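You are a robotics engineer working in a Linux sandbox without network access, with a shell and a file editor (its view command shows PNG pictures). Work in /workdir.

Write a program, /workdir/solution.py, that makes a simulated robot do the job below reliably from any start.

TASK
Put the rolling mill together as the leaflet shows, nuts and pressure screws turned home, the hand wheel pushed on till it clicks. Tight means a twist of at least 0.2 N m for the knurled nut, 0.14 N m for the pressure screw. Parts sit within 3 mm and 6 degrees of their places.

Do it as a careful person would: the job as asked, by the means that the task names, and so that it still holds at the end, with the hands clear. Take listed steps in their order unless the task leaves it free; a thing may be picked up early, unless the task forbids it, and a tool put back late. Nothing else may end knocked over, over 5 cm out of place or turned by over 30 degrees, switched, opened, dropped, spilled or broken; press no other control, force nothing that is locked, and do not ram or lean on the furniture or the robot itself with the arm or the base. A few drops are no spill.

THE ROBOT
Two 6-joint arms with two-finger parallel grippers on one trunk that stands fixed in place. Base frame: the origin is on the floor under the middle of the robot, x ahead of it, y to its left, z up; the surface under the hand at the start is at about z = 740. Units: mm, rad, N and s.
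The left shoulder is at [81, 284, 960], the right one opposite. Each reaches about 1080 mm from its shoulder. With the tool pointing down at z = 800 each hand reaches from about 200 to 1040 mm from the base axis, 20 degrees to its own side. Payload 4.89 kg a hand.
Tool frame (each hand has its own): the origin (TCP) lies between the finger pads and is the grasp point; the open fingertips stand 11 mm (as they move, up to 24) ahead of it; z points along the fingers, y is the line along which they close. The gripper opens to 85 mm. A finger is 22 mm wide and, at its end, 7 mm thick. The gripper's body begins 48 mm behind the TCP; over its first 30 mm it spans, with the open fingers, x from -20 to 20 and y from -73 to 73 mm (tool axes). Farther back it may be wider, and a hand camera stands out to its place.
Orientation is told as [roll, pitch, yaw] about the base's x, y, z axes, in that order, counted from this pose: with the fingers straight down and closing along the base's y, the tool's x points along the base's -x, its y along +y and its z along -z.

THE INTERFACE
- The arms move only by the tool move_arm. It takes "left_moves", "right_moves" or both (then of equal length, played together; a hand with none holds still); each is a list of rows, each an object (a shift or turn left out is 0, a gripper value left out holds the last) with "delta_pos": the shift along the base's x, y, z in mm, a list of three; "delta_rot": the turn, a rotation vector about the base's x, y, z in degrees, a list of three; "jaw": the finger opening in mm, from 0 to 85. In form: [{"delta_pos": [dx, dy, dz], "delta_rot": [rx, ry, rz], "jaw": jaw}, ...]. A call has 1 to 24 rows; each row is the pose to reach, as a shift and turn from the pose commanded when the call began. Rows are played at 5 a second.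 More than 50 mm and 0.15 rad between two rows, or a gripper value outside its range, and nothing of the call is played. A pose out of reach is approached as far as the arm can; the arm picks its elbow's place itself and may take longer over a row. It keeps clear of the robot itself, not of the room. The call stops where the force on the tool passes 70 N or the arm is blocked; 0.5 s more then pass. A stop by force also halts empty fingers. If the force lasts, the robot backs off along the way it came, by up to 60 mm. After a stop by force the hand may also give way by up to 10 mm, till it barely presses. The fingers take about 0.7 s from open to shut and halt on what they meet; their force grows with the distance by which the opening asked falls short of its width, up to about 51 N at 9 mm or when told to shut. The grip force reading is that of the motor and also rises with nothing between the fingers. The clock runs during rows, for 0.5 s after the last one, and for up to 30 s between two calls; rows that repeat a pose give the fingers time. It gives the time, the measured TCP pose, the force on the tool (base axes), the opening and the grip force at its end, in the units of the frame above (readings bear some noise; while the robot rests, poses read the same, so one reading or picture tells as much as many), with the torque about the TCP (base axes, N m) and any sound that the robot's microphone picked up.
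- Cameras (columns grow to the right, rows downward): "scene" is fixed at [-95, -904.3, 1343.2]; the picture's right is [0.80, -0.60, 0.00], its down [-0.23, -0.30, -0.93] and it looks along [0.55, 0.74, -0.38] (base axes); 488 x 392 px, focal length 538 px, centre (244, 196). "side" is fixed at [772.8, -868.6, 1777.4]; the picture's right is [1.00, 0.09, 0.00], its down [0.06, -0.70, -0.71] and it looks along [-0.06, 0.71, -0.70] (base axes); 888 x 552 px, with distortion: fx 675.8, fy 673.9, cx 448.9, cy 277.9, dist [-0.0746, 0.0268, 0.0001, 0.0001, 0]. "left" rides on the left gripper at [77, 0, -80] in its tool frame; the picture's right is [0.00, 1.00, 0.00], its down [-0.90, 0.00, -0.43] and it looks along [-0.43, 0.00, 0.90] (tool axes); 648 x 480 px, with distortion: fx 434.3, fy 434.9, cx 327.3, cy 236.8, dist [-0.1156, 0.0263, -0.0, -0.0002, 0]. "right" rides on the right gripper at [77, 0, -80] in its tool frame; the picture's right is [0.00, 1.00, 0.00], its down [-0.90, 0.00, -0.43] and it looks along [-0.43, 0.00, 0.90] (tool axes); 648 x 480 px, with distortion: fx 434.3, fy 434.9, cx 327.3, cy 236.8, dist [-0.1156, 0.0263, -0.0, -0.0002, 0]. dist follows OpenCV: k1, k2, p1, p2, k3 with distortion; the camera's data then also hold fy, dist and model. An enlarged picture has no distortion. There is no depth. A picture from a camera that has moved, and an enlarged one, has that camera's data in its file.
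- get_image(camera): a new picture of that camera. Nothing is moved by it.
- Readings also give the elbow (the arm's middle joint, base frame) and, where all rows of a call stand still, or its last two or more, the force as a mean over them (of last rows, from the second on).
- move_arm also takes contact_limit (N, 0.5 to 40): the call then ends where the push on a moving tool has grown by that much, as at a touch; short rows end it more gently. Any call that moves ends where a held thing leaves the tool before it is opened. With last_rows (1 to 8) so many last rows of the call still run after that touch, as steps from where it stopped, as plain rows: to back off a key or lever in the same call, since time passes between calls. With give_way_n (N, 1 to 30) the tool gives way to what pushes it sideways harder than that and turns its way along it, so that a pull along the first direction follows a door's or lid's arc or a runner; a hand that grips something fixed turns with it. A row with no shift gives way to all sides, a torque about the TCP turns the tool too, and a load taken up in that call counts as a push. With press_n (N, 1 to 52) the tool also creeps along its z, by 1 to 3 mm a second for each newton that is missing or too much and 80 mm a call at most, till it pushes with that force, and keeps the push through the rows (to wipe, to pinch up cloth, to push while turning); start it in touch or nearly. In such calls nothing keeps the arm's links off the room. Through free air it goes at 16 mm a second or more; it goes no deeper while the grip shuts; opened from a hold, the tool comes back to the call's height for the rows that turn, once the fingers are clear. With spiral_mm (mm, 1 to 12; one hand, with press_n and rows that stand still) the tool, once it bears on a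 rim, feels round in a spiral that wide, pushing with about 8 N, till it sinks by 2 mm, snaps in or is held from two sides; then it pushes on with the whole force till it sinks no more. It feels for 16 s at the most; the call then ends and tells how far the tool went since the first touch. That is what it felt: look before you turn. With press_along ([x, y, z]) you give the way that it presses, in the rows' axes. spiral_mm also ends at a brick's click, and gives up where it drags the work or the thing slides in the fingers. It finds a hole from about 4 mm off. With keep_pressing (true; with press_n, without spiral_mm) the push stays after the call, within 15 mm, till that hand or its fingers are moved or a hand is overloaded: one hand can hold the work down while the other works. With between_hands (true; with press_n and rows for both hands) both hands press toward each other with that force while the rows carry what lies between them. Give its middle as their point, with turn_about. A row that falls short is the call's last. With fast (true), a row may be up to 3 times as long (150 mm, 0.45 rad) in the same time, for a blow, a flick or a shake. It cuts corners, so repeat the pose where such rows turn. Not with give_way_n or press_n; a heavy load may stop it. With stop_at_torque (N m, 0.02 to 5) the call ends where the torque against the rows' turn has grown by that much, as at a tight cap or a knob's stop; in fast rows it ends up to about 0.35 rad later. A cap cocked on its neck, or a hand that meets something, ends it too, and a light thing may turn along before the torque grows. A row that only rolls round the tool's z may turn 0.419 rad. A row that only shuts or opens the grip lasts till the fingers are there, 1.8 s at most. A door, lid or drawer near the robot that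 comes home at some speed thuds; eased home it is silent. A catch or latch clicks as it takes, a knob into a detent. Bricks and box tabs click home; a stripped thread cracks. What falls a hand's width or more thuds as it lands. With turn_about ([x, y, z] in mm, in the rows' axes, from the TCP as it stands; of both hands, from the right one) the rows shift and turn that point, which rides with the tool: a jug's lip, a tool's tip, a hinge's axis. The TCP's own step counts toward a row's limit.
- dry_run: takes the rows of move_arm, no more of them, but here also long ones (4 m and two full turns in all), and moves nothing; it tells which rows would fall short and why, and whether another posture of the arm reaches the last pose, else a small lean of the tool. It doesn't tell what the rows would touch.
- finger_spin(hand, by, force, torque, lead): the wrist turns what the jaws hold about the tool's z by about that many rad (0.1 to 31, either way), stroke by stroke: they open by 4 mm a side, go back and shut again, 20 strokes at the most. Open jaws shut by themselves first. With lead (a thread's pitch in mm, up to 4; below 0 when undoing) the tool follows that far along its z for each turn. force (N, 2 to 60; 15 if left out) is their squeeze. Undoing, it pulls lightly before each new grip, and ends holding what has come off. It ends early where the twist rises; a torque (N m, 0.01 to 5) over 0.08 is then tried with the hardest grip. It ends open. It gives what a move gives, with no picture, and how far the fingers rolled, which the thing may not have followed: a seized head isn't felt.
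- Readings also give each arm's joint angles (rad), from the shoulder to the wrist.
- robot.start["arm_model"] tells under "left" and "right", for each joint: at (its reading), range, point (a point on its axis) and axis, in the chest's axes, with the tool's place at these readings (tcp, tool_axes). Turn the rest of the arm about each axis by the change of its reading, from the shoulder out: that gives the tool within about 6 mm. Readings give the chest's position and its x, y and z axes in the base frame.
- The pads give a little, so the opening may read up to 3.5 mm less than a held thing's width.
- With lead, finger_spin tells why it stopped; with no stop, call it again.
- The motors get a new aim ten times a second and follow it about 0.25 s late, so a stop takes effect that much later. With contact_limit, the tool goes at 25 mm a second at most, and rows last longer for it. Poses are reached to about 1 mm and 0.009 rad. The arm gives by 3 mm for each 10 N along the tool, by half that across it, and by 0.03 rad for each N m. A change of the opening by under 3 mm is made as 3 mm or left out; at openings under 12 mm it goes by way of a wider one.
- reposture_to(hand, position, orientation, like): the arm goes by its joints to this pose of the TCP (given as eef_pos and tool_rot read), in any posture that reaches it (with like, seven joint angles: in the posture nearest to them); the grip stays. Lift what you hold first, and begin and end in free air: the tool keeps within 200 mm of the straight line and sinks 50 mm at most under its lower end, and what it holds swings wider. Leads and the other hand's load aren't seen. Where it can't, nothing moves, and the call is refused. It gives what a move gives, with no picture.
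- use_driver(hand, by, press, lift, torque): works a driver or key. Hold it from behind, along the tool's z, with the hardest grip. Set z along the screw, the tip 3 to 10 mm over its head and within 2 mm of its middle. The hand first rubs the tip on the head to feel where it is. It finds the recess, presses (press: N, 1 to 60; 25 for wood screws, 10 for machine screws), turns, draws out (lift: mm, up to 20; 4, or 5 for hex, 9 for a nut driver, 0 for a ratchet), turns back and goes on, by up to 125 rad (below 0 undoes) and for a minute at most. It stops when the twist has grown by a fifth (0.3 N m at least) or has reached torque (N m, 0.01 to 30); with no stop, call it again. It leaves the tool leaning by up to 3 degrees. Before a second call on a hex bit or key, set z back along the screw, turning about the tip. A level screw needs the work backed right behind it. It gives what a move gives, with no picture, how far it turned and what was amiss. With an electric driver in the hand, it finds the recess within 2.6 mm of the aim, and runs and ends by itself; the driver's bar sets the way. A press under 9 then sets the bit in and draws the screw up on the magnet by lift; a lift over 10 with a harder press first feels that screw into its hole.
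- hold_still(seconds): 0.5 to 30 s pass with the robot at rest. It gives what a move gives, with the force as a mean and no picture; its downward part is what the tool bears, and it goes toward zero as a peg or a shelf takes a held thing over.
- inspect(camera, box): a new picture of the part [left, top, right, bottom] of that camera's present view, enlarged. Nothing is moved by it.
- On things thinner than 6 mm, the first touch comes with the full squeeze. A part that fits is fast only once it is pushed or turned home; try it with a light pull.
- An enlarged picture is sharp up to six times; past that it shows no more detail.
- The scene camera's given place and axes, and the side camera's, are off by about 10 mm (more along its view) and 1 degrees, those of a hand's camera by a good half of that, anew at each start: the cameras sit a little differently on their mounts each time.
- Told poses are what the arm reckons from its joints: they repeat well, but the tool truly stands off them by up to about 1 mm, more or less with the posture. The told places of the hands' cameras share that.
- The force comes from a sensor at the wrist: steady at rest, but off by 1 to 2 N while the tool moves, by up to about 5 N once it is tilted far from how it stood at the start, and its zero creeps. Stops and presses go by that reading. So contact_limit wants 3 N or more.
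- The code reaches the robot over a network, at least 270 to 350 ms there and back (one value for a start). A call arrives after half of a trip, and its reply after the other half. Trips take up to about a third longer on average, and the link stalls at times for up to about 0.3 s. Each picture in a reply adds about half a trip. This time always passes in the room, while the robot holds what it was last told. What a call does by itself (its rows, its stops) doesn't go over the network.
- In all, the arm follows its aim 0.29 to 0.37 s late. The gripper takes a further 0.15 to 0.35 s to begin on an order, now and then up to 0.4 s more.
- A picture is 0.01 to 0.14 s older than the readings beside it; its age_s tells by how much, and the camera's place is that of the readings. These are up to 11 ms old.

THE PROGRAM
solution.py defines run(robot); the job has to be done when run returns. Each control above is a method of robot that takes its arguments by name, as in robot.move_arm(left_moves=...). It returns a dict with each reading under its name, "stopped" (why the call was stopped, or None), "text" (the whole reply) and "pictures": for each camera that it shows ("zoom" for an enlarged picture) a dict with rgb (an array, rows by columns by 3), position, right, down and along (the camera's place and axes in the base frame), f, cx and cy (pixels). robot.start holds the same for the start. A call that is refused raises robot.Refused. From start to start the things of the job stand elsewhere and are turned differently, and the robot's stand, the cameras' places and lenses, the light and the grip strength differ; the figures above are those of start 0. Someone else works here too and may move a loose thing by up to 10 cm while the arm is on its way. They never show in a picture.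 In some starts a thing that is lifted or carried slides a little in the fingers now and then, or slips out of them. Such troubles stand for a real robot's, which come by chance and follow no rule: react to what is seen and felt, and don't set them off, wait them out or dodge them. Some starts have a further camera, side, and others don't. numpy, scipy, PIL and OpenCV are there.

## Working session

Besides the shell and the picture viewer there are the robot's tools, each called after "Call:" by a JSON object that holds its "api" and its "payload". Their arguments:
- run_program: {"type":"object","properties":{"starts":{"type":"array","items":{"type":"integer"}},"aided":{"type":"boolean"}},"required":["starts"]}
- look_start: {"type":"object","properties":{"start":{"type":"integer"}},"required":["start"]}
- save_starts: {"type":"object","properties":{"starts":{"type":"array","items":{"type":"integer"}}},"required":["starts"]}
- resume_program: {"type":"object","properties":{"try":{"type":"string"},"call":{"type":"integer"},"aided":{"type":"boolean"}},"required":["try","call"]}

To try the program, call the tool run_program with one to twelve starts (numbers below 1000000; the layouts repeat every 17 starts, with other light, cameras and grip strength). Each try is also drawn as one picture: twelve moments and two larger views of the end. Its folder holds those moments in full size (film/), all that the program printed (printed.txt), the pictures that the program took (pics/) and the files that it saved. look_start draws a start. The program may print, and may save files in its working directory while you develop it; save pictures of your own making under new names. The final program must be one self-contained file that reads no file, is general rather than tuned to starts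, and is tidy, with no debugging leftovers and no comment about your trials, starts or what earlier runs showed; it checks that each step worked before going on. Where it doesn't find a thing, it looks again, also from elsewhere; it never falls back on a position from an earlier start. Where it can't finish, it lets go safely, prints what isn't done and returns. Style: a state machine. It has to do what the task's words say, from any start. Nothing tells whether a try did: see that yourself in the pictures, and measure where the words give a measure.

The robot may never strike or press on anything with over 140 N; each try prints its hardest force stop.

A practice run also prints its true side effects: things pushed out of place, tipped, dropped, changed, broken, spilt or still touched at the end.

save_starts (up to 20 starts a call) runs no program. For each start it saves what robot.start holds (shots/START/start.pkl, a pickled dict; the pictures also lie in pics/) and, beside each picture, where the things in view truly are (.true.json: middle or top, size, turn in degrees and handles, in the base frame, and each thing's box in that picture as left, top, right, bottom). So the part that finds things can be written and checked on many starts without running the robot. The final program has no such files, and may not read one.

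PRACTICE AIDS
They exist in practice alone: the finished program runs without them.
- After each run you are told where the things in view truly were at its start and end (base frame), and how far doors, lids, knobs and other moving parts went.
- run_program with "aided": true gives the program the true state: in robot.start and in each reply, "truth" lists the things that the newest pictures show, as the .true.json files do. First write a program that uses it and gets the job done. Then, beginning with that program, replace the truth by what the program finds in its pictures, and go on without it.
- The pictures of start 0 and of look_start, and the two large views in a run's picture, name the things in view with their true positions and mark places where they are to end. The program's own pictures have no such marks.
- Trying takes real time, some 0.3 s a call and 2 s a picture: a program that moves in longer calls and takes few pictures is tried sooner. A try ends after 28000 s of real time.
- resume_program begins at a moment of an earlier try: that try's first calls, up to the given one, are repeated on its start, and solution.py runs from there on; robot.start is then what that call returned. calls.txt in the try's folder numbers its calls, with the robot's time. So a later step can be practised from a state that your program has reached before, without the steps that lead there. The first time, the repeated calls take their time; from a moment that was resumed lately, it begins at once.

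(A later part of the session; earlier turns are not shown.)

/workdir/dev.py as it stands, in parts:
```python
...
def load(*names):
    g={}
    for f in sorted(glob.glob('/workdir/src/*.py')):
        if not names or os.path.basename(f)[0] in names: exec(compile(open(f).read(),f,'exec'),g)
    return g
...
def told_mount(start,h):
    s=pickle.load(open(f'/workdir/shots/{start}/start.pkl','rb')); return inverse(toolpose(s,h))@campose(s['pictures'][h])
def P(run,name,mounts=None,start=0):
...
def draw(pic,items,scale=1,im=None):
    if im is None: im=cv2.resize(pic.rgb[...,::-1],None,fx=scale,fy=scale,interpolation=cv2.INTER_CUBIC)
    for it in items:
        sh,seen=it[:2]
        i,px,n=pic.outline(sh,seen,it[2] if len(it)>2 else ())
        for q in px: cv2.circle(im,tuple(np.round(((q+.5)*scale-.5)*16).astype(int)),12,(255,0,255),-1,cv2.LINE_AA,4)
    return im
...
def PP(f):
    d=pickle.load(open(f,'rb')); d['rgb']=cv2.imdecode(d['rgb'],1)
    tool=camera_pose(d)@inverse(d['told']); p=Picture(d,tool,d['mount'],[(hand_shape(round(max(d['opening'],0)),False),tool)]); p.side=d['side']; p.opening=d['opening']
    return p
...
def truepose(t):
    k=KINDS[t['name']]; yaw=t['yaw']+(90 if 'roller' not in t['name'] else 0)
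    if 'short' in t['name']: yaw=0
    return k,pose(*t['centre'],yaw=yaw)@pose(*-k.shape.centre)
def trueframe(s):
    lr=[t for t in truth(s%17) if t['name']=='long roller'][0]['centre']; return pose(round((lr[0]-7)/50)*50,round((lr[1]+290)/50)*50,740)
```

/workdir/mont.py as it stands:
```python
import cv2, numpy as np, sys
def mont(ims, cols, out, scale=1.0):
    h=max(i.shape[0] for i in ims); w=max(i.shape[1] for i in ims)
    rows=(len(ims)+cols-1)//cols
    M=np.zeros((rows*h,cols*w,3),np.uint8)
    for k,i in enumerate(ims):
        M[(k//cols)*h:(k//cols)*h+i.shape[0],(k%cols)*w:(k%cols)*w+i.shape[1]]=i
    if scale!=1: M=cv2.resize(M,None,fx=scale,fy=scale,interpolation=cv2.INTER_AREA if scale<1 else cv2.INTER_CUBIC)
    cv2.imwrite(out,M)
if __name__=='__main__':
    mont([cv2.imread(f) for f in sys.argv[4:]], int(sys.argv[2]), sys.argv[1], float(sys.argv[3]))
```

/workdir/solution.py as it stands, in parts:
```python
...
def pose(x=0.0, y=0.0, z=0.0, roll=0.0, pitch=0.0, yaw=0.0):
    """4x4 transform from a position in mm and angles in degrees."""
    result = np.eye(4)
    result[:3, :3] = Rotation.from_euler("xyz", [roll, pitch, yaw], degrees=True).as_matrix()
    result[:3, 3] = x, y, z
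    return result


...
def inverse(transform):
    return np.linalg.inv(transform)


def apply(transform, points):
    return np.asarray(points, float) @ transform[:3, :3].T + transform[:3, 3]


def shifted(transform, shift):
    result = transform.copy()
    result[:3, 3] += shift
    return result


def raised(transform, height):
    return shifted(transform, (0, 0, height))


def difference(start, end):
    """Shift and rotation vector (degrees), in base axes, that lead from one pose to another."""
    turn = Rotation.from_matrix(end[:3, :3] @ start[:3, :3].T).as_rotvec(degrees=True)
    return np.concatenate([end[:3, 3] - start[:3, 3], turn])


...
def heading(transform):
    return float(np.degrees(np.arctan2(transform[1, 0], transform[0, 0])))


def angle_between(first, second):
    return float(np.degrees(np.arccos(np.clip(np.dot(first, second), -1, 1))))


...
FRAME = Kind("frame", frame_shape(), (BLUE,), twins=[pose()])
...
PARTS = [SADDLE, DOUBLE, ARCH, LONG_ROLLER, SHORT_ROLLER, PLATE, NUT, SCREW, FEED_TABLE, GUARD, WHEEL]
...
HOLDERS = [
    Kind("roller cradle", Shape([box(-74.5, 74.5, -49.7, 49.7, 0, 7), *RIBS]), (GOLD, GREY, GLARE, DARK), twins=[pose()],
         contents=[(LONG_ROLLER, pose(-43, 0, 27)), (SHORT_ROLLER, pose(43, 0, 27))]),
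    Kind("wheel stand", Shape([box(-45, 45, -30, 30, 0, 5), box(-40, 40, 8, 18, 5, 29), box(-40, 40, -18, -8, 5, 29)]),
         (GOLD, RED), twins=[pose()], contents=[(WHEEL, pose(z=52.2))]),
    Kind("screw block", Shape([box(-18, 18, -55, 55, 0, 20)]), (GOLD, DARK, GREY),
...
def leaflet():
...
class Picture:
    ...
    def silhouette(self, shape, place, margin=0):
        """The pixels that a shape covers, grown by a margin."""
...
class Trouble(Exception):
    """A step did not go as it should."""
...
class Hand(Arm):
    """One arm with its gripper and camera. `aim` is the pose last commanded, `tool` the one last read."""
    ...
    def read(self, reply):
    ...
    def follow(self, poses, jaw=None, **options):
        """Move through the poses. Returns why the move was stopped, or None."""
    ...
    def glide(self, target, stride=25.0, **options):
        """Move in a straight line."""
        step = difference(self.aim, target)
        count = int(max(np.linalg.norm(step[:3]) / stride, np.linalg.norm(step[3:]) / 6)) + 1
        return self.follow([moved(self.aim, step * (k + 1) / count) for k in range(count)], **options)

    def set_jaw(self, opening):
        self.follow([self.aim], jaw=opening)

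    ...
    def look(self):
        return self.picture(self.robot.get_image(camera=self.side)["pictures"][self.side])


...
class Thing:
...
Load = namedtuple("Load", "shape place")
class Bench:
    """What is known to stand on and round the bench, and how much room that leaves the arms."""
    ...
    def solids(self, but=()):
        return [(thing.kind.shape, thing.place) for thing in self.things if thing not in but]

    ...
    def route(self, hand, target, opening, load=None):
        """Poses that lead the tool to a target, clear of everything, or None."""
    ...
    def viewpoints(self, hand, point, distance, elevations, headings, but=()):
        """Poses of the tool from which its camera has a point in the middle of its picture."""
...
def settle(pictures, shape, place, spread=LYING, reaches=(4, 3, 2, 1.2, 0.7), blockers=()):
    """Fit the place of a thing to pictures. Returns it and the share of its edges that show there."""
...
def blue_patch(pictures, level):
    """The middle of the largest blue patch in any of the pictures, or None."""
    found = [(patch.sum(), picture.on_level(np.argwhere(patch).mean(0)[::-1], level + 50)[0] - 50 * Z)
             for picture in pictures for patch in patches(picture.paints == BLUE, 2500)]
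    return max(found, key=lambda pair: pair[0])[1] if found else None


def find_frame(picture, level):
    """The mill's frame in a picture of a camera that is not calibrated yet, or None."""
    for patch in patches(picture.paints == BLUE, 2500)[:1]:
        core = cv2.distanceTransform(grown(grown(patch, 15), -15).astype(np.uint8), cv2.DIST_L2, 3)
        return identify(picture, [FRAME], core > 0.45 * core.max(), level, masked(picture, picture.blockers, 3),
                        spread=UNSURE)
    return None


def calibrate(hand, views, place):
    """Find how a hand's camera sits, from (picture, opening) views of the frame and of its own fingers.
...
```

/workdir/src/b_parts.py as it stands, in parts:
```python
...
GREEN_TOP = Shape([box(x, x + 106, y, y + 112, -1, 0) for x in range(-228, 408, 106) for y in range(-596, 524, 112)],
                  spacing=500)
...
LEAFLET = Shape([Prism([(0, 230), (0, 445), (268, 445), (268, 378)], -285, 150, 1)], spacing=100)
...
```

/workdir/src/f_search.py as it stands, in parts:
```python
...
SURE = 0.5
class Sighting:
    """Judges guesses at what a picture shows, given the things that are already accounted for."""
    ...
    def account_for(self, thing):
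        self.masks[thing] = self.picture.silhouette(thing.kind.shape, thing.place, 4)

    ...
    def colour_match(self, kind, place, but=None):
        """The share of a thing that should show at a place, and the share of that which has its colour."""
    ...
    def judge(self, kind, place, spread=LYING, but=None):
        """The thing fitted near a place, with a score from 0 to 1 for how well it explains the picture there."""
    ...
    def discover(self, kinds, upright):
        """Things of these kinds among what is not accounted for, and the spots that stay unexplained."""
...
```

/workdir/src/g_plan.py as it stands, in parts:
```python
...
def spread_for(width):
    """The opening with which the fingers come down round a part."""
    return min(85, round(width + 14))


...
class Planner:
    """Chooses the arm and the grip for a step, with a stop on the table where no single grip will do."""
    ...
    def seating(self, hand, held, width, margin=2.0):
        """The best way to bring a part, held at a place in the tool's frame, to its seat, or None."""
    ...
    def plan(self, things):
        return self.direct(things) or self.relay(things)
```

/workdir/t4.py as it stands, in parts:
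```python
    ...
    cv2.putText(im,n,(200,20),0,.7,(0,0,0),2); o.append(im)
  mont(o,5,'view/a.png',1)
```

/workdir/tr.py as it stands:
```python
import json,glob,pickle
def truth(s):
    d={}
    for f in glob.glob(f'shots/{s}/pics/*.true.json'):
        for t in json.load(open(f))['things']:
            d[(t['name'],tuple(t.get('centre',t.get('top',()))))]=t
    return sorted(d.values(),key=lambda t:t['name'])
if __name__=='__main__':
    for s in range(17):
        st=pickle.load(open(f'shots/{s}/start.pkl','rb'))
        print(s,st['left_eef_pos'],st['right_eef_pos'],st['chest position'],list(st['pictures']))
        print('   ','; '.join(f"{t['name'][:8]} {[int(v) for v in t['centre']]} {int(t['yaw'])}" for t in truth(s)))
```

View /workdir/start0/pics/000_side.png

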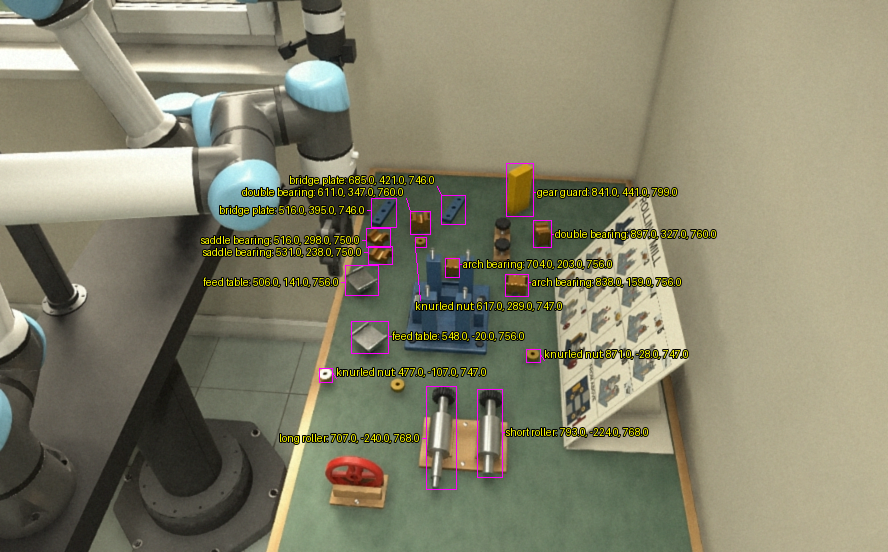

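```bash
cd /workdir && cat > src/h_crew.py <<'EOF'


# ---------------------------------------------------------------- moving about and looking

# Spots, in the frame's coordinates, round which the cameras see all of the bench.
SURVEY = [(-120, -350), (130, -350), (130, -40), (-130, -40), (-130, 200), (130, 200), (130, 420), (-120, 420)]


class Crew:
    """Both arms as they move over the bench and keep its map up to date."""

    def __init__(self, hands, bench):
        self.hands, self.bench = hands, bench

    def other(self, hand):
        return next(one for one in self.hands if one is not hand)

    def drive(self, hand, target, jaw=None, load=None):
        """Take a clear way to a pose. Returns whether there was one."""
        path = self.bench.route(hand, target, max(jaw or 0, hand.opening), load)
        stop = path and hand.follow(path, jaw=jaw)
        if stop:
            raise Trouble(f"the {hand.side} arm was stopped on its way: {stop}")
        return path is not None

    def park(self, hand):
        targets = [pose(x, hand.sign * y, z, pitch=180) for x, y, z in ((330, 400, 1150), (400, 340, 1120))]
        if all(np.linalg.norm(difference(hand.tool, target)[:3]) > 10 for target in targets):
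            if not any(self.drive(hand, target) for target in targets):
                raise Trouble(f"the {hand.side} arm has no clear way back")

    def travel(self, hand, target, jaw=None, load=None):
        self.park(self.other(hand))
        if not self.drive(hand, target, jaw, load):
            raise Trouble(f"the {hand.side} arm has no clear way")

    def view(self, hand, point, distance, elevation, bearing_angle, jaw=85, but=()):
        """A picture of a point from about the wished direction, or None."""
        self.park(self.other(hand))
        for tool in itertools.islice(self.bench.viewpoints(hand, point, distance, elevation, bearing_angle, but), 8):
            if self.drive(hand, tool, jaw):
                return hand.look()
        return None

    def nearer_first(self, point):
        return sorted(self.hands, key=lambda hand: np.linalg.norm(point - hand.base - hand.sign * 60 * Y))

    def glance(self, point, distance, elevation=64, bearing_angle=0, but=()):
        """A picture of a point from either hand, or None."""
        pictures = (self.view(hand, point, distance, elevation, bearing_angle, but=but) for hand in self.nearer_first(point))
        return next((picture for picture in pictures if picture), None)

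    def sighting(self, picture):
        frame = self.bench.frame.place
        top = picture.silhouette(GREEN_TOP, frame) & ~picture.silhouette(LEAFLET, frame, 4)
        return Sighting(picture, self.bench.level, self.bench.things, ~top)

    def refresh(self, picture, kinds, upright=True):
        """Drop what a picture shows to be gone and add what is new. Returns the spots that stay unexplained."""
        sighting = self.sighting(picture)
        for thing in [thing for thing in self.bench.things if thing.loose]:
            shown, match = sighting.colour_match(thing.kind, thing.place, thing)
            if shown < 0.6:
                continue
            seen = sighting.judge(thing.kind, thing.place, but=thing)
            if seen.score > max(SURE, thing.score - 0.1):
                thing.place, thing.score = seen.place, seen.score
                sighting.account_for(thing)
            elif seen.score < 0.3 and match < 0.55:
                self.bench.things.remove(thing)
                del sighting.masks[thing]
        found, spots = sighting.discover(kinds, upright)
        self.bench.things += found
        return spots
EOF
cat > src/z_job.py <<'EOF'


# ---------------------------------------------------------------- the job

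TOUCH = 5.0
IN_HAND = (3, 0.5, 3, 1, 5, 2)
FRAME_PLAY = (1.2, 1.2, 1.2, 0.12, 0.12, 0.2)


class Job:
    """The state machine: each state is a method that returns the next state, or None at the end."""

    def __init__(self, robot):
        self.robot = robot
        self.hands = [Hand(robot, side) for side in ("left", "right")]
        self.steps = leaflet()
        self.fitted = []
        self.bench = self.crew = self.planner = self.plan = self.seating = None
        self.held = None
        self.troubles = 0

    def run(self, state):
        while state:
            try:
                state = state()
            except (Trouble, self.robot.Refused) as trouble:
                print(f"Trouble: {trouble}")
                state = self.recover

    @property
    def step(self):
        return self.steps[len(self.fitted)]

    @property
    def hand(self):
        return self.plan.hand

    @property
    def load(self):
        return Load(self.step.kind.shape, self.held)

    def lacking(self):
        """The kinds of which fewer are known than the leaflet calls for."""
        known = [thing.kind for thing in self.bench.things]
        wanted = [*HOLDERS, *(step.kind for step in self.steps)]
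        return [kind for kind in [*HOLDERS, *PARTS] if known.count(kind) < wanted.count(kind)]

    def loose_kinds(self):
        """What may turn up on the table."""
        lacking = self.lacking()
        packed = [kind for holder in HOLDERS if holder in lacking for kind, _ in holder.contents]
        to_do = [step.kind for step in self.steps[len(self.fitted):]]
        return [kind for kind in [*HOLDERS, *PARTS] if kind not in packed
                and (kind in lacking or kind in to_do and kind.stand is None)]

    # -- getting to know the bench

    def locate_frame(self):
        spot = blue_patch([hand.picture(self.robot.start["pictures"][hand.side]) for hand in self.hands], 740)
        self.bench = Bench(pose(*spot), self.hands)
        self.crew = Crew(self.hands, self.bench)
        picture = self.crew.view(self.hands[1], spot + 60 * Z, 450, 64, 30, but=[self.bench.frame])
        frame = find_frame(picture, spot)
        print("frame", frame.place[:3, 3], heading(frame.place), frame.score)
        self.bench.frame.place = pose(*frame.place[:2, 3], spot[2], yaw=heading(frame.place))
        return self.calibrate_cameras

    def calibrate_cameras(self):
        frame = self.bench.frame
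        for hand in self.hands[::-1]:
            views = []
            for jaw, elevation, bearing_angle in ((85, 50, 0), (55, 62, 65), (28, 78, 0), (45, 62, -65)):
                picture = self.crew.view(hand, frame.centre - 25 * Z, 330, elevation, bearing_angle, jaw, [frame])
                if picture:
                    views.append((picture, hand.opening))
            hand.mount, frame.place, *fits = calibrate(hand, views, frame.place)
            print("calibrated", hand.side, frame.place[:3, 3], heading(frame.place), fits)
        return self.survey

    def survey(self):
        spots = []
        for x, y in SURVEY[::-1]:
            picture = self.crew.glance(apply(self.bench.frame.place, (x, y, 10)), 340)
            spots += self.crew.refresh(picture, self.loose_kinds())
        print("lacking", [kind.name for kind in self.lacking()], np.round(spots))
        return self.choose

    # -- one part after the other

    def choose(self):
        if len(self.fitted) == len(self.steps):
            return self.finish
        things = [thing for thing in self.bench.things if thing.loose and thing.kind is self.step.kind]
        if not things:
            raise Trouble(f"no {self.step.kind.name} in sight")
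        self.planner = Planner(self.bench, self.step)
        self.plan = self.planner.plan(things)
        if self.plan is None:
            raise Trouble(f"no way to fit the {self.step.kind.name}")
        return self.approach

    def approach(self):
        hand, thing, grip, pick, _ = self.plan
        self.crew.travel(hand, pick @ pose(z=-STAND_OFF), spread_for(grip.width))
        grip_in_thing = inverse(thing.place) @ pick
        picture = hand.look()
        seen = self.crew.sighting(picture).judge(thing.kind, thing.place, but=thing)
        print("seen", seen.score, difference(thing.place, seen.place))
        if seen.score < 0.4:
            raise Trouble(f"the {thing.kind.name} is not where it was")
        thing.place = seen.place
        self.plan = self.plan._replace(pick=seen.place @ grip_in_thing)
        return self.grasp

    def feel_hold(self, picture):
        """Find how the part sits in the fingers."""
        place, support = settle(picture, self.step.kind.shape, picture.tool @ self.held, IN_HAND,
                                (3, 2, 1.2, 0.7, 0.5), axes=picture.tool)
        print("hold", support, difference(self.held, inverse(picture.tool) @ place))
        if support > 0.3:
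            self.held = inverse(picture.tool) @ place

    def grasp(self):
        hand, thing, grip, pick, _ = self.plan
        stop = hand.glide(pick @ pose(z=-35)) or hand.glide(pick, 10, contact_limit=TOUCH)
        if stop:
            raise Trouble(f"the fingers met something over the {thing.kind.name}")
        hand.set_jaw(0)
        if abs(hand.opening - grip.width) > 4:
            raise Trouble(f"the fingers missed the {thing.kind.name}")
        self.held = inverse(pick) @ thing.place
        self.bench.things.remove(thing)
        if hand.glide(raised(hand.aim, 40), 15):
            raise Trouble(f"the {thing.kind.name} did not come up")
        self.feel_hold(hand.look())
        return self.carry if self.plan.goal is None else self.put_down

    def put_down(self):
        hand, thing, grip, _, goal = self.plan
        tool = goal @ inverse(self.held)
        self.crew.travel(hand, raised(tool, 30), load=self.load)
        hand.glide(raised(tool, -3), 4, contact_limit=TOUCH)
        thing.place = hand.tool @ self.held
        hand.set_jaw(spread_for(grip.width))
        self.held = None
        self.bench.things.append(thing)
        hand.glide(hand.aim @ pose(z=-STAND_OFF))
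        return self.choose

    def carry(self):
        self.seating = self.planner.seating(self.hand, self.held, self.plan.grip.width)
        if self.seating is None:
            raise Trouble(f"the {self.step.kind.name} can't be fitted as it is held")
        self.crew.travel(self.hand, shifted(self.seating.tool, -(self.step.entry + 10) * self.planner.way), load=self.load)
        return self.align

    def line_up(self, back):
        """Bring the part on the line to its seat, as the camera sees both. Returns the tool's pose at the seat."""
        for _ in range(3):
            picture = self.hand.look()
            self.feel_hold(picture)
            blockers = [*self.bench.solids([self.bench.frame]), (self.step.kind.shape, picture.tool @ self.held)]
            frame, support = settle(picture, FRAME.shape, self.bench.frame.place, FRAME_PLAY, (2.5, 1.5, 1, 0.7), blockers)
            print("frame", support, difference(self.bench.frame.place, frame))
            if support < 0.3:
                frame = self.bench.frame.place
            seat = pose(*apply(frame, self.step.seat[:3, 3])) @ pose(yaw=heading(frame))
            tool = seat @ self.seating.turn @ inverse(self.held)
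            target = shifted(tool, -back * self.planner.way)
            error = difference(self.hand.tool @ self.held, target @ self.held)
            print("error", error)
            across = error[:3] - (error[:3] @ self.planner.way) * self.planner.way
            if np.linalg.norm(across) < 0.5 and np.linalg.norm(error[3:]) < 1:
                break
            if self.hand.glide(target, 10):
                raise Trouble(f"the {self.step.kind.name} met something before its seat")
        return tool

    def align(self):
        tool = self.line_up(self.step.entry + 10)
        back = min(self.step.rim + 5, self.step.entry + 10)
        if self.hand.glide(shifted(tool, -back * self.planner.way), 10, contact_limit=TOUCH):
            raise Trouble(f"the {self.step.kind.name} met something before its seat")
        self.seating = self.seating._replace(tool=self.line_up(back))
        return self.insert

    def short_of_seat(self):
        return difference(self.hand.tool @ self.held, self.seating.tool @ self.held)[:3] @ self.planner.way

    def insert(self):
        hand, way, drop = self.hand, self.planner.way, self.seating.drop
        hand.glide(shifted(self.seating.tool, (-drop if drop else 2) * way), 5, contact_limit=TOUCH + 2)
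        print("short", self.short_of_seat())
        if self.step.thread:
            return self.screw_home
        if self.short_of_seat() > drop + 3:
            hand.look()
            raise Trouble(f"the {self.step.kind.name} stuck")
        return self.release

    def screw_home(self):
        hand = self.hand
        hand.look()
        for _ in range(6):
            reply = hand.read(self.robot.finger_spin(hand=hand.side, by=31, force=20, torque=self.step.thread.torque,
                                                     lead=self.step.thread.lead))
            hand.aim = hand.tool
            print("short", self.short_of_seat(), reply["stopped"], reply["text"])
            hand.look()
            if reply["stopped"]:
                break
        return self.release

    def release(self):
        hand = self.hand
        hand.set_jaw(self.plan.grip.width + 8)
        self.held = None
        hand.look()
        hand.glide(shifted(hand.aim, (self.step.entry + 10) * Z))
        return self.verify

    def verify(self):
        seat = self.bench.frame.place @ self.step.seat
        picture = self.hand.look()
        seen = self.crew.sighting(picture).judge(self.step.kind, seat @ self.seating.turn, (1, 1, 4, 2, 2, 2))
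        print("verify", seen.score, difference(seat @ self.seating.turn, seen.place))
        thing = Thing(self.step.kind, seat @ self.seating.turn, loose=False)
        self.bench.things.append(thing)
        self.fitted.append(thing)
        return self.choose

    def recover(self):
        return None

    def finish(self):
        for hand in self.hands:
            self.crew.park(hand)
        return None


def run(robot):
    job = Job(robot)
    job.run(job.locate_frame)
EOF
cat > devhook.py <<'EOF'


# ---- development only
import pickle as _pk, time as _time, builtins as _b, base64 as _b64, zlib as _zl, traceback as _tb
np.set_printoptions(precision=2, suppress=True, linewidth=200)
_count = itertools.count()
_calls = [0]; _clock = [0.0]
RESUME = None; STOP_AT = 99; EXTRA = None
def print(*a, **k):
    with open('log.txt', 'a') as f: _b.print(*[round(float(x), 2) if isinstance(x, (float, np.floating)) else x for x in a], file=f)
_picture = Hand.picture
def _saving(self, data):
    n = next(_count)
    d = dict(data, rgb=cv2.imencode('.png', np.asarray(data['rgb']))[1], side=self.side, told=self.told_mount, mount=self.mount, opening=self.opening,
             state=_dump(_job[0]) if _job and _job[0].bench else None)
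    _pk.dump(d, open(f'p{n:03d}.pkl', 'wb'))
    print(f'  [p{n:03d} {self.side}]')
    return _picture(self, data)
Hand.picture = _saving
_job = []
class _Robot:
    def __init__(self, robot): self._r = robot; self.start = robot.start; self.Refused = robot.Refused
    def __getattr__(self, name):
        def call(**k):
            _calls[0] += 1
            try: r = getattr(self._r, name)(**k)
            except self.Refused as e: print(f'  #{_calls[0]} {name} REFUSED {e}'); raise
            if name not in ('get_image', 'inspect', 'dry_run'):
                side = k.get('hand') or ('left' if 'left_moves' in k else 'right'); rows = k.get(side + '_moves', ())
                o = {a: (np.round(b, 2) if not isinstance(b, (str, bool)) else b) for a, b in k.items() if 'moves' not in a and a != 'hand'}
                jaw = [x['jaw'] for x in rows if 'jaw' in x]; _clock[0] = r.get('clock', 0)
                snd = [l for l in r['text'].splitlines() if any(w in l.lower() for w in ('sound', 'heard', 'click', 'thud', 'crack'))]
                print(f"  #{_calls[0]} t={_clock[0]:.0f} {name[:6]} {side[0]}{len(rows)} {jaw or ''}{o or ''} -> {np.array(r[side+'_eef_pos'])} F{np.array(r[side+'_ft_force'])} w{r[side+'_grip_width']}",
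                      ('STOP ' + r['stopped'][:70]) if r['stopped'] else '', *snd)
                if name != 'move_arm' or 'press_n' in k: print('     TEXT', ' | '.join(l for l in r['text'].splitlines() if not l.startswith(('left_', 'right_', 'chest', 'clock'))), 'torque', r[side + '_wrist_torque'])
            return r
        return call
_KINDS = {k.name: k for k in [FRAME, *HOLDERS, *PARTS]}
def _dump(job):
    th = job.bench.things
    return dict(things=[(t.kind.name, t.place, t.loose, t.score) for t in th], fitted=[th.index(t) for t in job.fitted if t in th], held=job.held, calls=_calls[0],
                mounts=[(h.told_mount, h.mount, h.aim) for h in job.hands], start=_START[0])
_START = [None]
def _run_states(self, state):
    while state:
        if state.__name__ == 'choose':
            _pk.dump(_dump(self), open(f'state{len(self.fitted):02d}_{_calls[0]}.pkl', 'wb'))
            if len(self.fitted) >= STOP_AT: return
        print(f'== {state.__name__} step {len(self.fitted)} {self.step.kind.name if len(self.fitted) < len(self.steps) else ""} cpu {_time.process_time():.0f}')
        state = _one(self, state)
        if state and state.__name__ == 'approach' and self.plan:
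            p = self.plan; print('plan', p.hand.side, p.thing.centre, 'tilt', angle_between(p.pick[:3, 2], -Z), 'w', p.grip.width, 'goal', None if p.goal is None else p.goal[:3, 3])
def _one(self, state):
    if hasattr(self, 'advance'): return self.advance(state)
    try: return state()
    except (Trouble, self.robot.Refused) as trouble:
        print(f'Trouble: {trouble}'); return self.recover
Job.run = _run_states
_real_run = run
_init = Job.__init__
def _init2(self, robot): _init(self, robot); _job.append(self)
Job.__init__ = _init2
def run(robot):
    try: _dev_run(_Robot(robot))
    except Exception: print(_tb.format_exc()); raise
def _dev_run(robot):
    if RESUME is None:
        s = robot.start; _START[0] = {'arm_model': s['arm_model'], 'chest position': s['chest position']}
        return _real_run(robot)
    d = _pk.loads(_zl.decompress(_b64.b64decode(RESUME))); _START[0] = d['start']; _calls[0] = d['calls']
    now = robot._r.hold_still(seconds=0.5); _calls[0] += 1
    fake = dict(position=[0, 0, 0], right=X, down=Y, along=Z)
    robot.start = {**now, **d['start'], 'pictures': {'left': fake, 'right': fake}}
    job = Job(robot)
    for h, (told, mount, aim) in zip(job.hands, d['mounts']): h.told_mount, h.mount, h.aim = told, mount, aim
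    things = [Thing(_KINDS[n], p, l, s) for n, p, l, s in d['things']]
    job.bench = Bench(things[0].place, job.hands); job.bench.frame = things[0]; job.bench.things = things
    job.crew = Crew(job.hands, job.bench); job.fitted = [things[i] for i in d['fitted']]
    if EXTRA: return EXTRA(job)
    job.run(job.choose)
EOF
cat > build.py <<'EOF'
import glob,sys,pickle,base64,zlib
s=''.join(open(f).read() for f in sorted(glob.glob('/workdir/src/*.py')))
if 'final' not in sys.argv: s+=open('/workdir/devhook.py').read()
for a in sys.argv[1:]:
    if a.endswith('.py'): s+='\n'+open(a).read()
    elif a.endswith('.pkl'):
        s+='\nRESUME = '+repr(base64.b64encode(zlib.compress(open(a,'rb').read())).decode())+'\n'; print('resume at call',pickle.load(open(a,'rb'))['calls'])
    elif '=' in a: s+='\n'+a+'\n'
open('/workdir/solution.py','w').write(s)
compile(s,'solution.py','exec'); print(len(s.splitlines()),'lines')
EOF
cat > t6.py <<'EOF'
from dev import *
import time
class R: pass
for run,s,ns in (('009',0,(7,8,9,10,15,16,17,18)),('010',5,(7,8,9,10,15,16,17,18))):
  F=trueframe(s); T=[truepose(t) for t in truth(s)]
  r=R(); r.start=pickle.load(open(f'shots/{s}/start.pkl','rb')); job=Job(r); job.bench=Bench(F,job.hands); job.crew=Crew(job.hands,job.bench)
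  for n in ns:
    p=PP(f'runs/{run}_start{s}/p{n:03d}.pkl'); t0=time.time()
    sp=job.crew.refresh(p,job.loose_kinds()); print(n,round(time.time()-t0,1),len(job.bench.things),np.round(sp).tolist())
  for th in job.bench.things:
    d=min([(np.linalg.norm(apply(P_,k.shape.centre)-th.centre),k.name) for k,P_ in T]); print(th.kind.name,round(th.score,2),'|',round(d[0],1),d[1] if d[1]!=th.kind.name else '')
  print([k.name for k in job.lacking()])
EOF
export OMP_NUM_THREADS=1 OPENBLAS_NUM_THREADS=1; python3 build.py && python3 t6.py
```

```text
1787 lines
7 3.1 8 []
8 0.2 9 []
9 1.0 11 [[806.0, 249.0, 750.0]]
10 1.1 15 [[785.0, 324.0, 750.0]]
15 1.5 21 [[831.0, 429.0, 750.0], [670.0, 379.0, 750.0]]
16 1.0 24 [[703.0, 174.0, 750.0], [703.0, 226.0, 750.0]]
17 0.1 24 []
18 0.1 24 [[526.0, 315.0, 750.0], [613.0, 306.0, 750.0]]
frame 1.0 | 151.6 arch bearing
roller cradle 0.61 | 48.8 short roller
long roller 0.58 | 1.8 
short roller 0.63 | 0.6 
wheel stand 0.62 | 159.0 long roller
hand wheel 0.62 | 158.3 long roller
knurled nut 0.85 | 0.5 
knurled nut 0.88 | 122.8 feed table
knurled nut 0.92 | 1.0 
arch bearing 0.88 | 0.6 
arch bearing 0.76 | 0.9 
feed table 0.64 | 0.6 
feed table 0.67 | 1.1 
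saddle bearing 0.8 | 1.8 
knurled nut 0.91 | 1.0 
screw block 0.86 | 99.1 double bearing
pressure screw 0.86 | 101.9 arch bearing
pressure screw 0.78 | 91.5 double bearing
bridge plate 0.84 | 1.5 
double bearing 0.64 | 1.6 
saddle bearing 0.7 | 0.7 
gear guard 0.93 | 1.8 
bridge plate 0.87 | 1.7 
double bearing 0.76 | 1.4 
[]
7 3.2 9 [[651.0, 58.0, 750.0], [373.0, -81.0, 750.0]]
8 0.4 9 [[706.0, -100.0, 750.0]]
9 1.8 12 [[609.0, 258.0, 750.0], [731.0, 103.0, 750.0]]
10 2.3 20 [[475.0, 305.0, 750.0]]
15 0.7 22 [[442.0, 436.0, 750.0]]
16 0.8 24 [[723.0, 131.0, 750.0], [484.0, 206.0, 750.0], [472.0, 317.0, 750.0]]
17 0.4 24 [[595.0, 562.0, 750.0], [696.0, 216.0, 750.0]]
18 0.4 24 [[403.0, 564.0, 750.0]]
frame 1.0 | 150.8 double bearing
roller cradle 0.51 | 46.0 long roller
long roller 0.51 | 2.9 
short roller 0.51 | 2.9 
wheel stand 0.62 | 158.6 long roller
hand wheel 0.62 | 162.0 long roller
feed table 0.67 | 1.2 
feed table 0.78 | 1.5 
knurled nut 0.85 | 111.5 feed table
double bearing 0.77 | 1.4 
arch bearing 0.86 | 1.8 
knurled nut 0.9 | 2.0 
screw block 0.83 | 109.0 arch bearing
pressure screw 0.75 | 104.0 bridge plate
pressure screw 0.83 | 75.0 arch bearing
double bearing 0.77 | 1.0 
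arch bearing 0.7 | 0.3 
saddle bearing 0.63 | 1.1 
knurled nut 0.88 | 1.8 
knurled nut 0.78 | 1.4 
gear guard 0.93 | 1.4 
saddle bearing 0.76 | 0.9 
bridge plate 0.87 | 1.2 
bridge plate 0.88 | 0.5 
[]
```

Call:
{"api": "run_program", "payload": {"starts": [0]}}

```text
start 0: the program ran to its end; ended at 216 s after 107 calls; force stops 0; side effects: none; picture: runs/011_start0/film.png
truly, at the start (base frame, mm): saddle bearing middle [531.0, 238.0, 750.0], turned -106.0 degrees; saddle bearing middle [516.0, 298.0, 750.0], turned -116.0 degrees; double bearing middle [611.0, 347.0, 760.0], turned -81.0 degrees; double bearing middle [897.0, 327.0, 760.0], turned 12.0 degrees; arch bearing middle [838.0, 159.0, 756.0], turned -93.0 degrees; arch bearing middle [704.0, 203.0, 756.0], turned -90.0 degrees; long roller middle [707.0, -240.0, 768.0], turned 0.0 degrees; short roller middle [793.0, -224.0, 768.0], turned -180.0 degrees; bridge plate middle [685.0, 421.0, 746.0], turned -18.0 degrees; bridge plate middle [516.0, 395.0, 746.0], turned 164.0 degrees; feed table middle [506.0, 141.0, 756.0], turned -46.0 degrees; feed table middle [548.0, -20.0, 756.0], turned 142.0 degrees; gear guard middle [841.0, 441.0, 799.0], turned 134.0 degrees; knurled nut middle [477.0, -107.0, 747.0], turned -65.0 degrees; knurled nut middle [871.0, -28.0, 747.0], turned -56.0 degrees; knurled nut middle [617.0, 289.0, 747.0], turned 4.0 degrees
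truly, at the end (base frame, mm): saddle bearing middle [700.0, -2.0, 792.0], turned -90.0 degrees; saddle bearing middle [700.0, 102.0, 792.0], turned -90.0 degrees; double bearing middle [613.0, 348.0, 760.0], turned -81.0 degrees; double bearing middle [897.0, 327.0, 760.0], turned 12.0 degrees; arch bearing middle [838.0, 159.0, 756.0], turned -93.0 degrees; arch bearing middle [704.0, 203.0, 756.0], turned -90.0 degrees; long roller middle [699.0, 46.0, 802.0], turned 0.0 degrees; short roller middle [793.0, -224.0, 768.0], turned -180.0 degrees; bridge plate middle [685.0, 421.0, 746.0], turned -18.0 degrees; bridge plate middle [516.0, 395.0, 746.0], turned 164.0 degrees; feed table middle [506.0, 141.0, 756.0], turned -46.0 degrees; feed table middle [548.0, -20.0, 756.0], turned 142.0 degrees; gear guard middle [841.0, 441.0, 799.0], turned 134.0 degrees; knurled nut middle [477.0, -107.0, 747.0], turned -65.0 degrees; knurled nut middle [871.0, -28.0, 747.0], turned -56.0 degrees; knurled nut middle [617.0, 289.0, 747.0], turned 4.0 degrees
```

```bash
cd /workdir && ls runs/011_start0 | tr '\n' ' '; sed -n '/lacking/,$p' runs/011_start0/log.txt | cut -c1-190; head -5 runs/011_start0/calls.txt; tail -3 runs/011_start0/calls.txt
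```

```text
calls.txt film film.png log.txt p000.pkl p001.pkl p002.pkl p003.pkl p004.pkl p005.pkl p006.pkl p007.pkl p008.pkl p009.pkl p010.pkl p011.pkl p012.pkl p013.pkl p014.pkl p015.pkl p016.pkl p017.pkl p018.pkl p019.pkl p020.pkl p021.pkl p022.pkl p023.pkl p024.pkl p025.pkl p026.pkl p027.pkl p028.pkl p029.pkl p030.pkl p031.pkl p032.pkl p033.pkl p034.pkl p035.pkl p036.pkl p037.pkl p038.pkl p039.pkl p040.pkl p041.pkl p042.pkl p043.pkl pics printed.txt solution.py state00_37.pkl state01_59.pkl state02_77.pkl state03_98.pkl lacking [] [[ 897.  442.  750.]
 [ 844.  168.  750.]
 [ 849.  436.  750.]
 [ 702.  177.  750.]
 [ 564.  -20.  750.]
 [ 708. -250.  750.]
 [ 824. -156.  750.]
 [ 748. -199.  750.]
 [ 699. -172.  750.]]
== choose step 0 saddle bearing cpu 19
plan left [515.19 298.09 749.95] tilt 0.02 w 30 goal None
== approach step 0 saddle bearing cpu 20
  #38 t=95 move_a r8  -> [ 330.2 -400.1 1149.4] F[ 0.  -0.2  0.1] w85.1 
  #39 t=98 move_a l11 [44.0] -> [516.3 297.9 829.2] F[ 0.3 -0.6  0.9] w43.9 
  [p019 left]
seen 0.8 [ 0.49 -0.65 -0.4   0.01 -0.01  0.06]
== grasp step 0 saddle bearing cpu 20
  #41 t=100 move_a l2  -> [515.6 297.7 804. ] F[ 0.2 -0.5  0.8] w43.9 
  #42 t=102 move_a l4 {'contact_limit': np.float64(5.0)} -> [515.8 297.3 768.8] F[-0.1  0.1  1. ] w43.9 
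  #43 t=105 move_a l1 [0.0] -> [515.8 297.3 768.9] F[ 0.1 -0.1  0.8] w30.1 
  #44 t=106 move_a l3  -> [515.1 297.4 808.7] F[ 0.3  0.1 -1.5] w30.1 
  [p020 left]
hold 0.8 [-0.46  0.08  0.85 -0.09 -0.63 -0.24]
== carry step 0 saddle bearing cpu 20
  #46 t=110 move_a l12  -> [699.4 102.3 941.4] F[ 0.   0.1 -1. ] w30.1 
== align step 0 saddle bearing cpu 20
  [p021 left]
hold 0.78 [ 0.08 -0.01 -0.09  0.05  0.34  0.12]
frame 0.74 [ 0.55 -0.32 -0.73  0.    0.01 -0.01]
error [ 0.51 -0.01 -0.43 -0.04 -0.17  0.26]
  #48 t=112 move_a l1  -> [699.6 102.5 941.4] F[-0.3  0.1 -1.1] w30.1 
  [p022 left]
hold 0.77 [-0.02 -0.    0.04  0.02 -0.    0.04]
frame 0.76 [ 0.5  -0.5  -0.61  0.    0.01 -0.02]
error [ 0.24 -0.45 -0.27 -0.13 -0.17  0.29]
  #50 t=114 move_a l1  -> [700.2 101.9 940.7] F[-0.1 -0.1 -0.8] w30.1 
  [p023 left]
hold 0.77 [ 0.01 -0.01 -0.    0.04  0.02  0.01]
frame 0.77 [ 0.56 -0.12 -0.76  0.    0.02 -0.02]
error [-0.29  0.54  0.27 -0.1  -0.18  0.3 ]
  #52 t=116 move_a l1  -> [699.8 103.4 941.4] F[ 0.3  0.2 -1.4] w30.1 
  #53 t=118 move_a l4 {'contact_limit': np.float64(5.0)} -> [699.9 102.5 911.1] F[ 0.3  0.  -0.8] w30.1 
  [p024 left]
hold 0.8 [ 0.01  0.07 -0.06 -0.2  -0.18 -0.15]
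frame 0.74 [ 0.74 -0.28 -0.89 -0.03  0.01 -0.03]
error [ 0.03 -0.08 -0.35  0.05  0.34 -0.32]
== insert step 0 saddle bearing cpu 21
  #55 t=123 move_a l18 {'contact_limit': np.float64(7.0)} -> [700.6 102.4 823.7] F[-0.2 -0.3 -0.7] w30.1 
short 12.95
== release step 0 saddle bearing cpu 21
  #56 t=125 move_a l1 [38.0] -> [700.6 102.3 823.6] F[0.1 0.  0.4] w38.3 
  [p025 left]
  #58 t=128 move_a l6  -> [700.3 102.1 953.6] F[ 0.1 -0.1  0.1] w38.3 
== verify step 0 saddle bearing cpu 21
  [p026 left]
verify 0.26 [ 0.15 -0.26 -0.18  0.26  0.07 -0.58]
== choose step 1 saddle bearing cpu 21
plan left [530.46 239.19 749.94] tilt 0.04 w 30 goal None
== approach step 1 saddle bearing cpu 21
  #60 t=132 move_a l9 [44.0] -> [530.3 238.8 828.8] F[-0.3  0.1  1.1] w44.5 
  [p027 left]
seen 0.83 [ 0.68 -1.07 -0.33  0.02 -0.02  0.43]
== grasp step 1 saddle bearing cpu 22
  #62 t=134 move_a l2  -> [531.2 238.2 803.6] F[-0.2 -0.1  0.9] w44.5 
  #63 t=136 move_a l4 {'contact_limit': np.float64(5.0)} -> [531.6 238.1 768.6] F[ 0.1 -0.3  0.7] w44.5 
  #64 t=138 move_a l1 [0.0] -> [531.6 238.1 768.7] F[-0.4 -0.2  1.3] w30.1 
  #65 t=139 move_a l3  -> [531.  238.1 808.6] F[-0.1 -0.3 -0.7] w30.1 
  [p028 left]
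hold 0.81 [-0.05  0.16  0.78 -0.31 -0.35 -0.04]
== carry step 1 saddle bearing cpu 22
  #67 t=144 move_a l15  -> [699.3  -1.5 941.2] F[ 0.   0.  -0.8] w30.1 
== align step 1 saddle bearing cpu 22
  [p029 left]
hold 0.79 [ 0.08  0.   -0.07 -0.06  0.2   0.15]
frame 0.75 [ 0.36  0.11 -0.68  0.1   0.07  0.04]
error [ 1.11  0.26 -0.32  0.04 -0.37  0.02]
  #69 t=145 move_a l1  -> [700.8  -1.1 941.2] F[-0.1 -0.2 -0.5] w30.1 
  [p030 left]
hold 0.8 [-0.   -0.    0.02  0.    0.03 -0.04]
frame 0.74 [ 0.41  0.04 -0.68  0.08  0.06  0.03]
error [-0.36 -0.19 -0.28  0.04 -0.4  -0.03]
  #71 t=148 move_a l4 {'contact_limit': np.float64(5.0)} -> [700.2  -1.2 910.7] F[-0.3  0.1 -0.8] w30.1 
  [p031 left]
hold 0.81 [ 0.01 -0.01 -0.03  0.1  -0.1  -0.06]
frame 0.71 [ 0.55 -0.06 -0.74  0.08  0.05  0.05]
error [ 0.26 -0.39  0.12 -0.27 -0.01 -0.  ]
== insert step 1 saddle bearing cpu 22
  #73 t=153 move_a l18 {'contact_limit': np.float64(7.0)} -> [700.3  -2.2 822.9] F[ 0.2  0.  -1.1] w30.1 
short 12.08
== release step 1 saddle bearing cpu 22
  #74 t=155 move_a l1 [38.0] -> [700.3  -2.2 823.2] F[-0.4 -0.3  0.6] w38.3 
  [p032 left]
  #76 t=157 move_a l6  -> [699.7  -1.9 953. ] F[ 0.1 -0.3  0.6] w38.3 
== verify step 1 saddle bearing cpu 22
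  [p033 left]
verify 0.23 [ 0.12 -0.01 -0.24  0.1   0.11 -0.12]
== choose step 2 long roller cpu 22
plan right [ 709.08 -237.75  767.18] tilt 0.13 w 40 goal None
== approach step 2 long roller cpu 22
  #78 t=164 move_a l17  -> [ 329.5  400.1 1149.9] F[ 0.4 -0.2  0.2] w38.3 
  #79 t=169 move_a r17 [54.0] -> [ 708.5 -230.   842.3] F[ 0.7 -0.2  0.5] w54.4 
  [p034 right]
seen 0.6 [-1.69  0.7   0.23  0.04 -0.    0.15]
== grasp step 2 long roller cpu 23
  #81 t=170 move_a r1  -> [ 706.4 -228.8  817. ] F[0.5 0.1 0.5] w54.4 
  #82 t=173 move_a r4 {'contact_limit': np.float64(5.0)} -> [ 706.5 -228.8  782.2] F[0.7 0.2 0.5] w54.4 
  #83 t=175 move_a r1 [0.0] -> [ 707.5 -228.9  782.8] F[0.8 0.1 1.1] w39.6 
  #84 t=177 move_a r3  -> [ 707.  -229.5  821.9] F[  0.4  -0.1 -10. ] w39.6 
  [p035 right]
hold 0.78 [ 1.35 -0.06  0.05 -0.05  0.42 -0.12]
== carry step 2 long roller cpu 23
  #86 t=181 move_a r15  -> [699.9  56.1 946.3] F[ 0.9  0.1 -9.3] w39.6 
== align step 2 long roller cpu 23
  [p036 right]
hold 0.69 [ 0.14  0.05 -0.3  -0.01 -0.04 -0.05]
frame 0.68 [ 0.76  0.97  0.46  0.02 -0.05 -0.  ]
error [ 0.41  0.87  0.42 -0.14 -0.17  0.04]
  #88 t=183 move_a r1  -> [700.3  57.1 946.6] F[ -0.3  -0.5 -10. ] w39.6 
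  [p037 right]
hold 0.69 [-0.02  0.   -0.   -0.02 -0.03 -0.  ]
frame 0.67 [ 0.43  0.96  0.53  0.02 -0.04  0.02]
error [-0.31 -0.15  0.18 -0.17 -0.19  0.06]
  #90 t=188 move_a r11 {'contact_limit': np.float64(5.0)} -> [700.4  57.5 841.8] F[ 0.6  0.3 -9.5] w39.6 
  [p038 right]
hold 0.81 [ 0.04 -0.   -0.04 -0.09 -0.05  0.02]
frame 0.72 [0.45 0.54 0.39 0.06 0.01 0.02]
error [-0.34 -0.98 -0.2  -0.21 -0.28  0.07]
  #92 t=190 move_a r1  -> [699.6  56.6 841.9] F[ 0.7  0.3 -9.9] w39.6 
  [p039 right]
hold 0.81 [ 0.01  0.    0.04 -0.09  0.05 -0.  ]
frame 0.71 [ 0.48  0.66  0.53  0.12 -0.01 -0.  ]
error [ 0.37  0.09 -0.16  0.23  0.04  0.05]
== insert step 2 long roller cpu 23
  #94 t=193 move_a r6 {'contact_limit': np.float64(7.0)} -> [700.2  56.8 816.6] F[-0.3 -1.3 -4.9] w39.6 
short -0.15
== release step 2 long roller cpu 23
  #95 t=194 move_a r1 [48.0] -> [700.3  56.6 814.9] F[0.2 0.3 0.4] w48.1 
  [p040 right]
  #97 t=197 move_a r6  -> [699.9  56.6 944.9] F[ 0.6 -0.2  0. ] w48.1 
== verify step 2 long roller cpu 23
  [p041 right]
verify 0.54 [-0.02  0.46  1.93 -0.51  0.08 -0.03]
== choose step 3 double bearing cpu 23
plan left [610.35 347.96 760.29] tilt 0.03 w 30 goal None
== approach step 3 double bearing cpu 23
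  #99 t=202 move_a r18  -> [ 330.5 -400.3 1149.3] F[ 0.2 -0.5  0.1] w48.1 
  #100 t=206 move_a l13 [44.0] -> [609.5 347.  846.6] F[ 0.1 -0.4  0.9] w44.5 
  [p042 left]
seen 0.77 [ 0.37 -0.02 -0.15  0.06  0.02 -0.31]
== grasp step 3 double bearing cpu 23
  #102 t=208 move_a l2  -> [609.9 348.  821.8] F[0.1 0.1 1.2] w44.5 
  #103 t=210 move_a l4 {'contact_limit': np.float64(5.0)} -> [610.6 348.1 786.9] F[0.2 0.  1. ] w44.5 
  #104 t=212 move_a l1 [0.0] -> [610.5 348.1 787.1] F[-0.7 -0.7  1.7] w30.1 
  #105 t=214 move_a l3  -> [610.6 348.3 826.6] F[ 0.1  0.3 -2.6] w30.1 
  [p043 left]
hold 0.81 [-0.26  0.06  0.5  -0.04  0.17 -0.02]
== carry step 3 double bearing cpu 23
  #107 t=216 move_a l11  -> [630.2 319.  933.8] F[ 0.  -0.4  0.6] w0.0 STOP stopped in row 5 (left hand): the held thing left the tool; the comman
Trouble: the left arm was stopped on its way: stopped in row 5 (left hand): the held thing left the tool; the commanded pose is now the measured one
== recover step 3 double bearing cpu 24
1 1.9 s move_arm
2 4.1 s move_arm
3 4.4 s get_image
4 9.6 s move_arm
5 9.9 s get_image
105 213.8 s move_arm
106 214.2 s get_image
107 216.2 s move_arm
```

```bash
cd /workdir && cat > show.py <<'EOF'
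# show.py RUN n n n ...   (append 'o' to overlay the map; 'z' to zoom on the centre)
from dev import *
import glob
run=glob.glob(f'runs/{sys.argv[1]}*')[0]; ims=[]; K={k.name:k for k in [FRAME,*HOLDERS,*PARTS]}
for a in sys.argv[2:]:
    n=int(a.rstrip('oz')); f=f'{run}/p{n:03d}.pkl'; p=PP(f); st=pickle.load(open(f,'rb'))['state']; sc=2 if 'z' in a else 1
    items=[]
    if 'o' in a and st:
        sol=[(K[k].shape,T) for k,T,_,_ in st['things']]
        if st['held'] is not None: sol.append((leaflet()[len(st['fitted'])].kind.shape,p.tool@st['held']))
        items=[(s,inverse(p.camera)@T,[x for x in sol if x[1] is not T]) for s,T in sol]
    im=draw(p,items,sc)
    if sc==2: im=im[300:780,330:978]
    im=np.ascontiguousarray(im); cv2.putText(im,a,(5,20),0,.7,(0,255,255),2); ims.append(im)
mont(ims,2 if len(ims)<5 else 3,'view/a.png',1)
EOF
cat mont.py; python3 show.py 011 26o 33 39 40 41o 43; grep -h "107\b" runs/011_start0/log.txt; cat runs/011_start0/printed.txt | head
```

```text
import cv2, numpy as np, sys
def mont(ims, cols, out, scale=1.0):
    h=max(i.shape[0] for i in ims); w=max(i.shape[1] for i in ims)
    rows=(len(ims)+cols-1)//cols
    M=np.zeros((rows*h,cols*w,3),np.uint8)
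    for k,i in enumerate(ims):
        M[(k//cols)*h:(k//cols)*h+i.shape[0],(k%cols)*w:(k%cols)*w+i.shape[1]]=i
    if scale!=1: M=cv2.resize(M,None,fx=scale,fy=scale,interpolation=cv2.INTER_AREA if scale<1 else cv2.INTER_CUBIC)
    cv2.imwrite(out,M)
if __name__=='__main__':
    mont([cv2.imread(f) for f in sys.argv[4:]], int(sys.argv[2]), sys.argv[1], float(sys.argv[3]))
  #107 t=216 move_a l11  -> [630.2 319.  933.8] F[ 0.  -0.4  0.6] w0.0 STOP stopped in row 5 (left hand): the held thing left the tool; the comman
```

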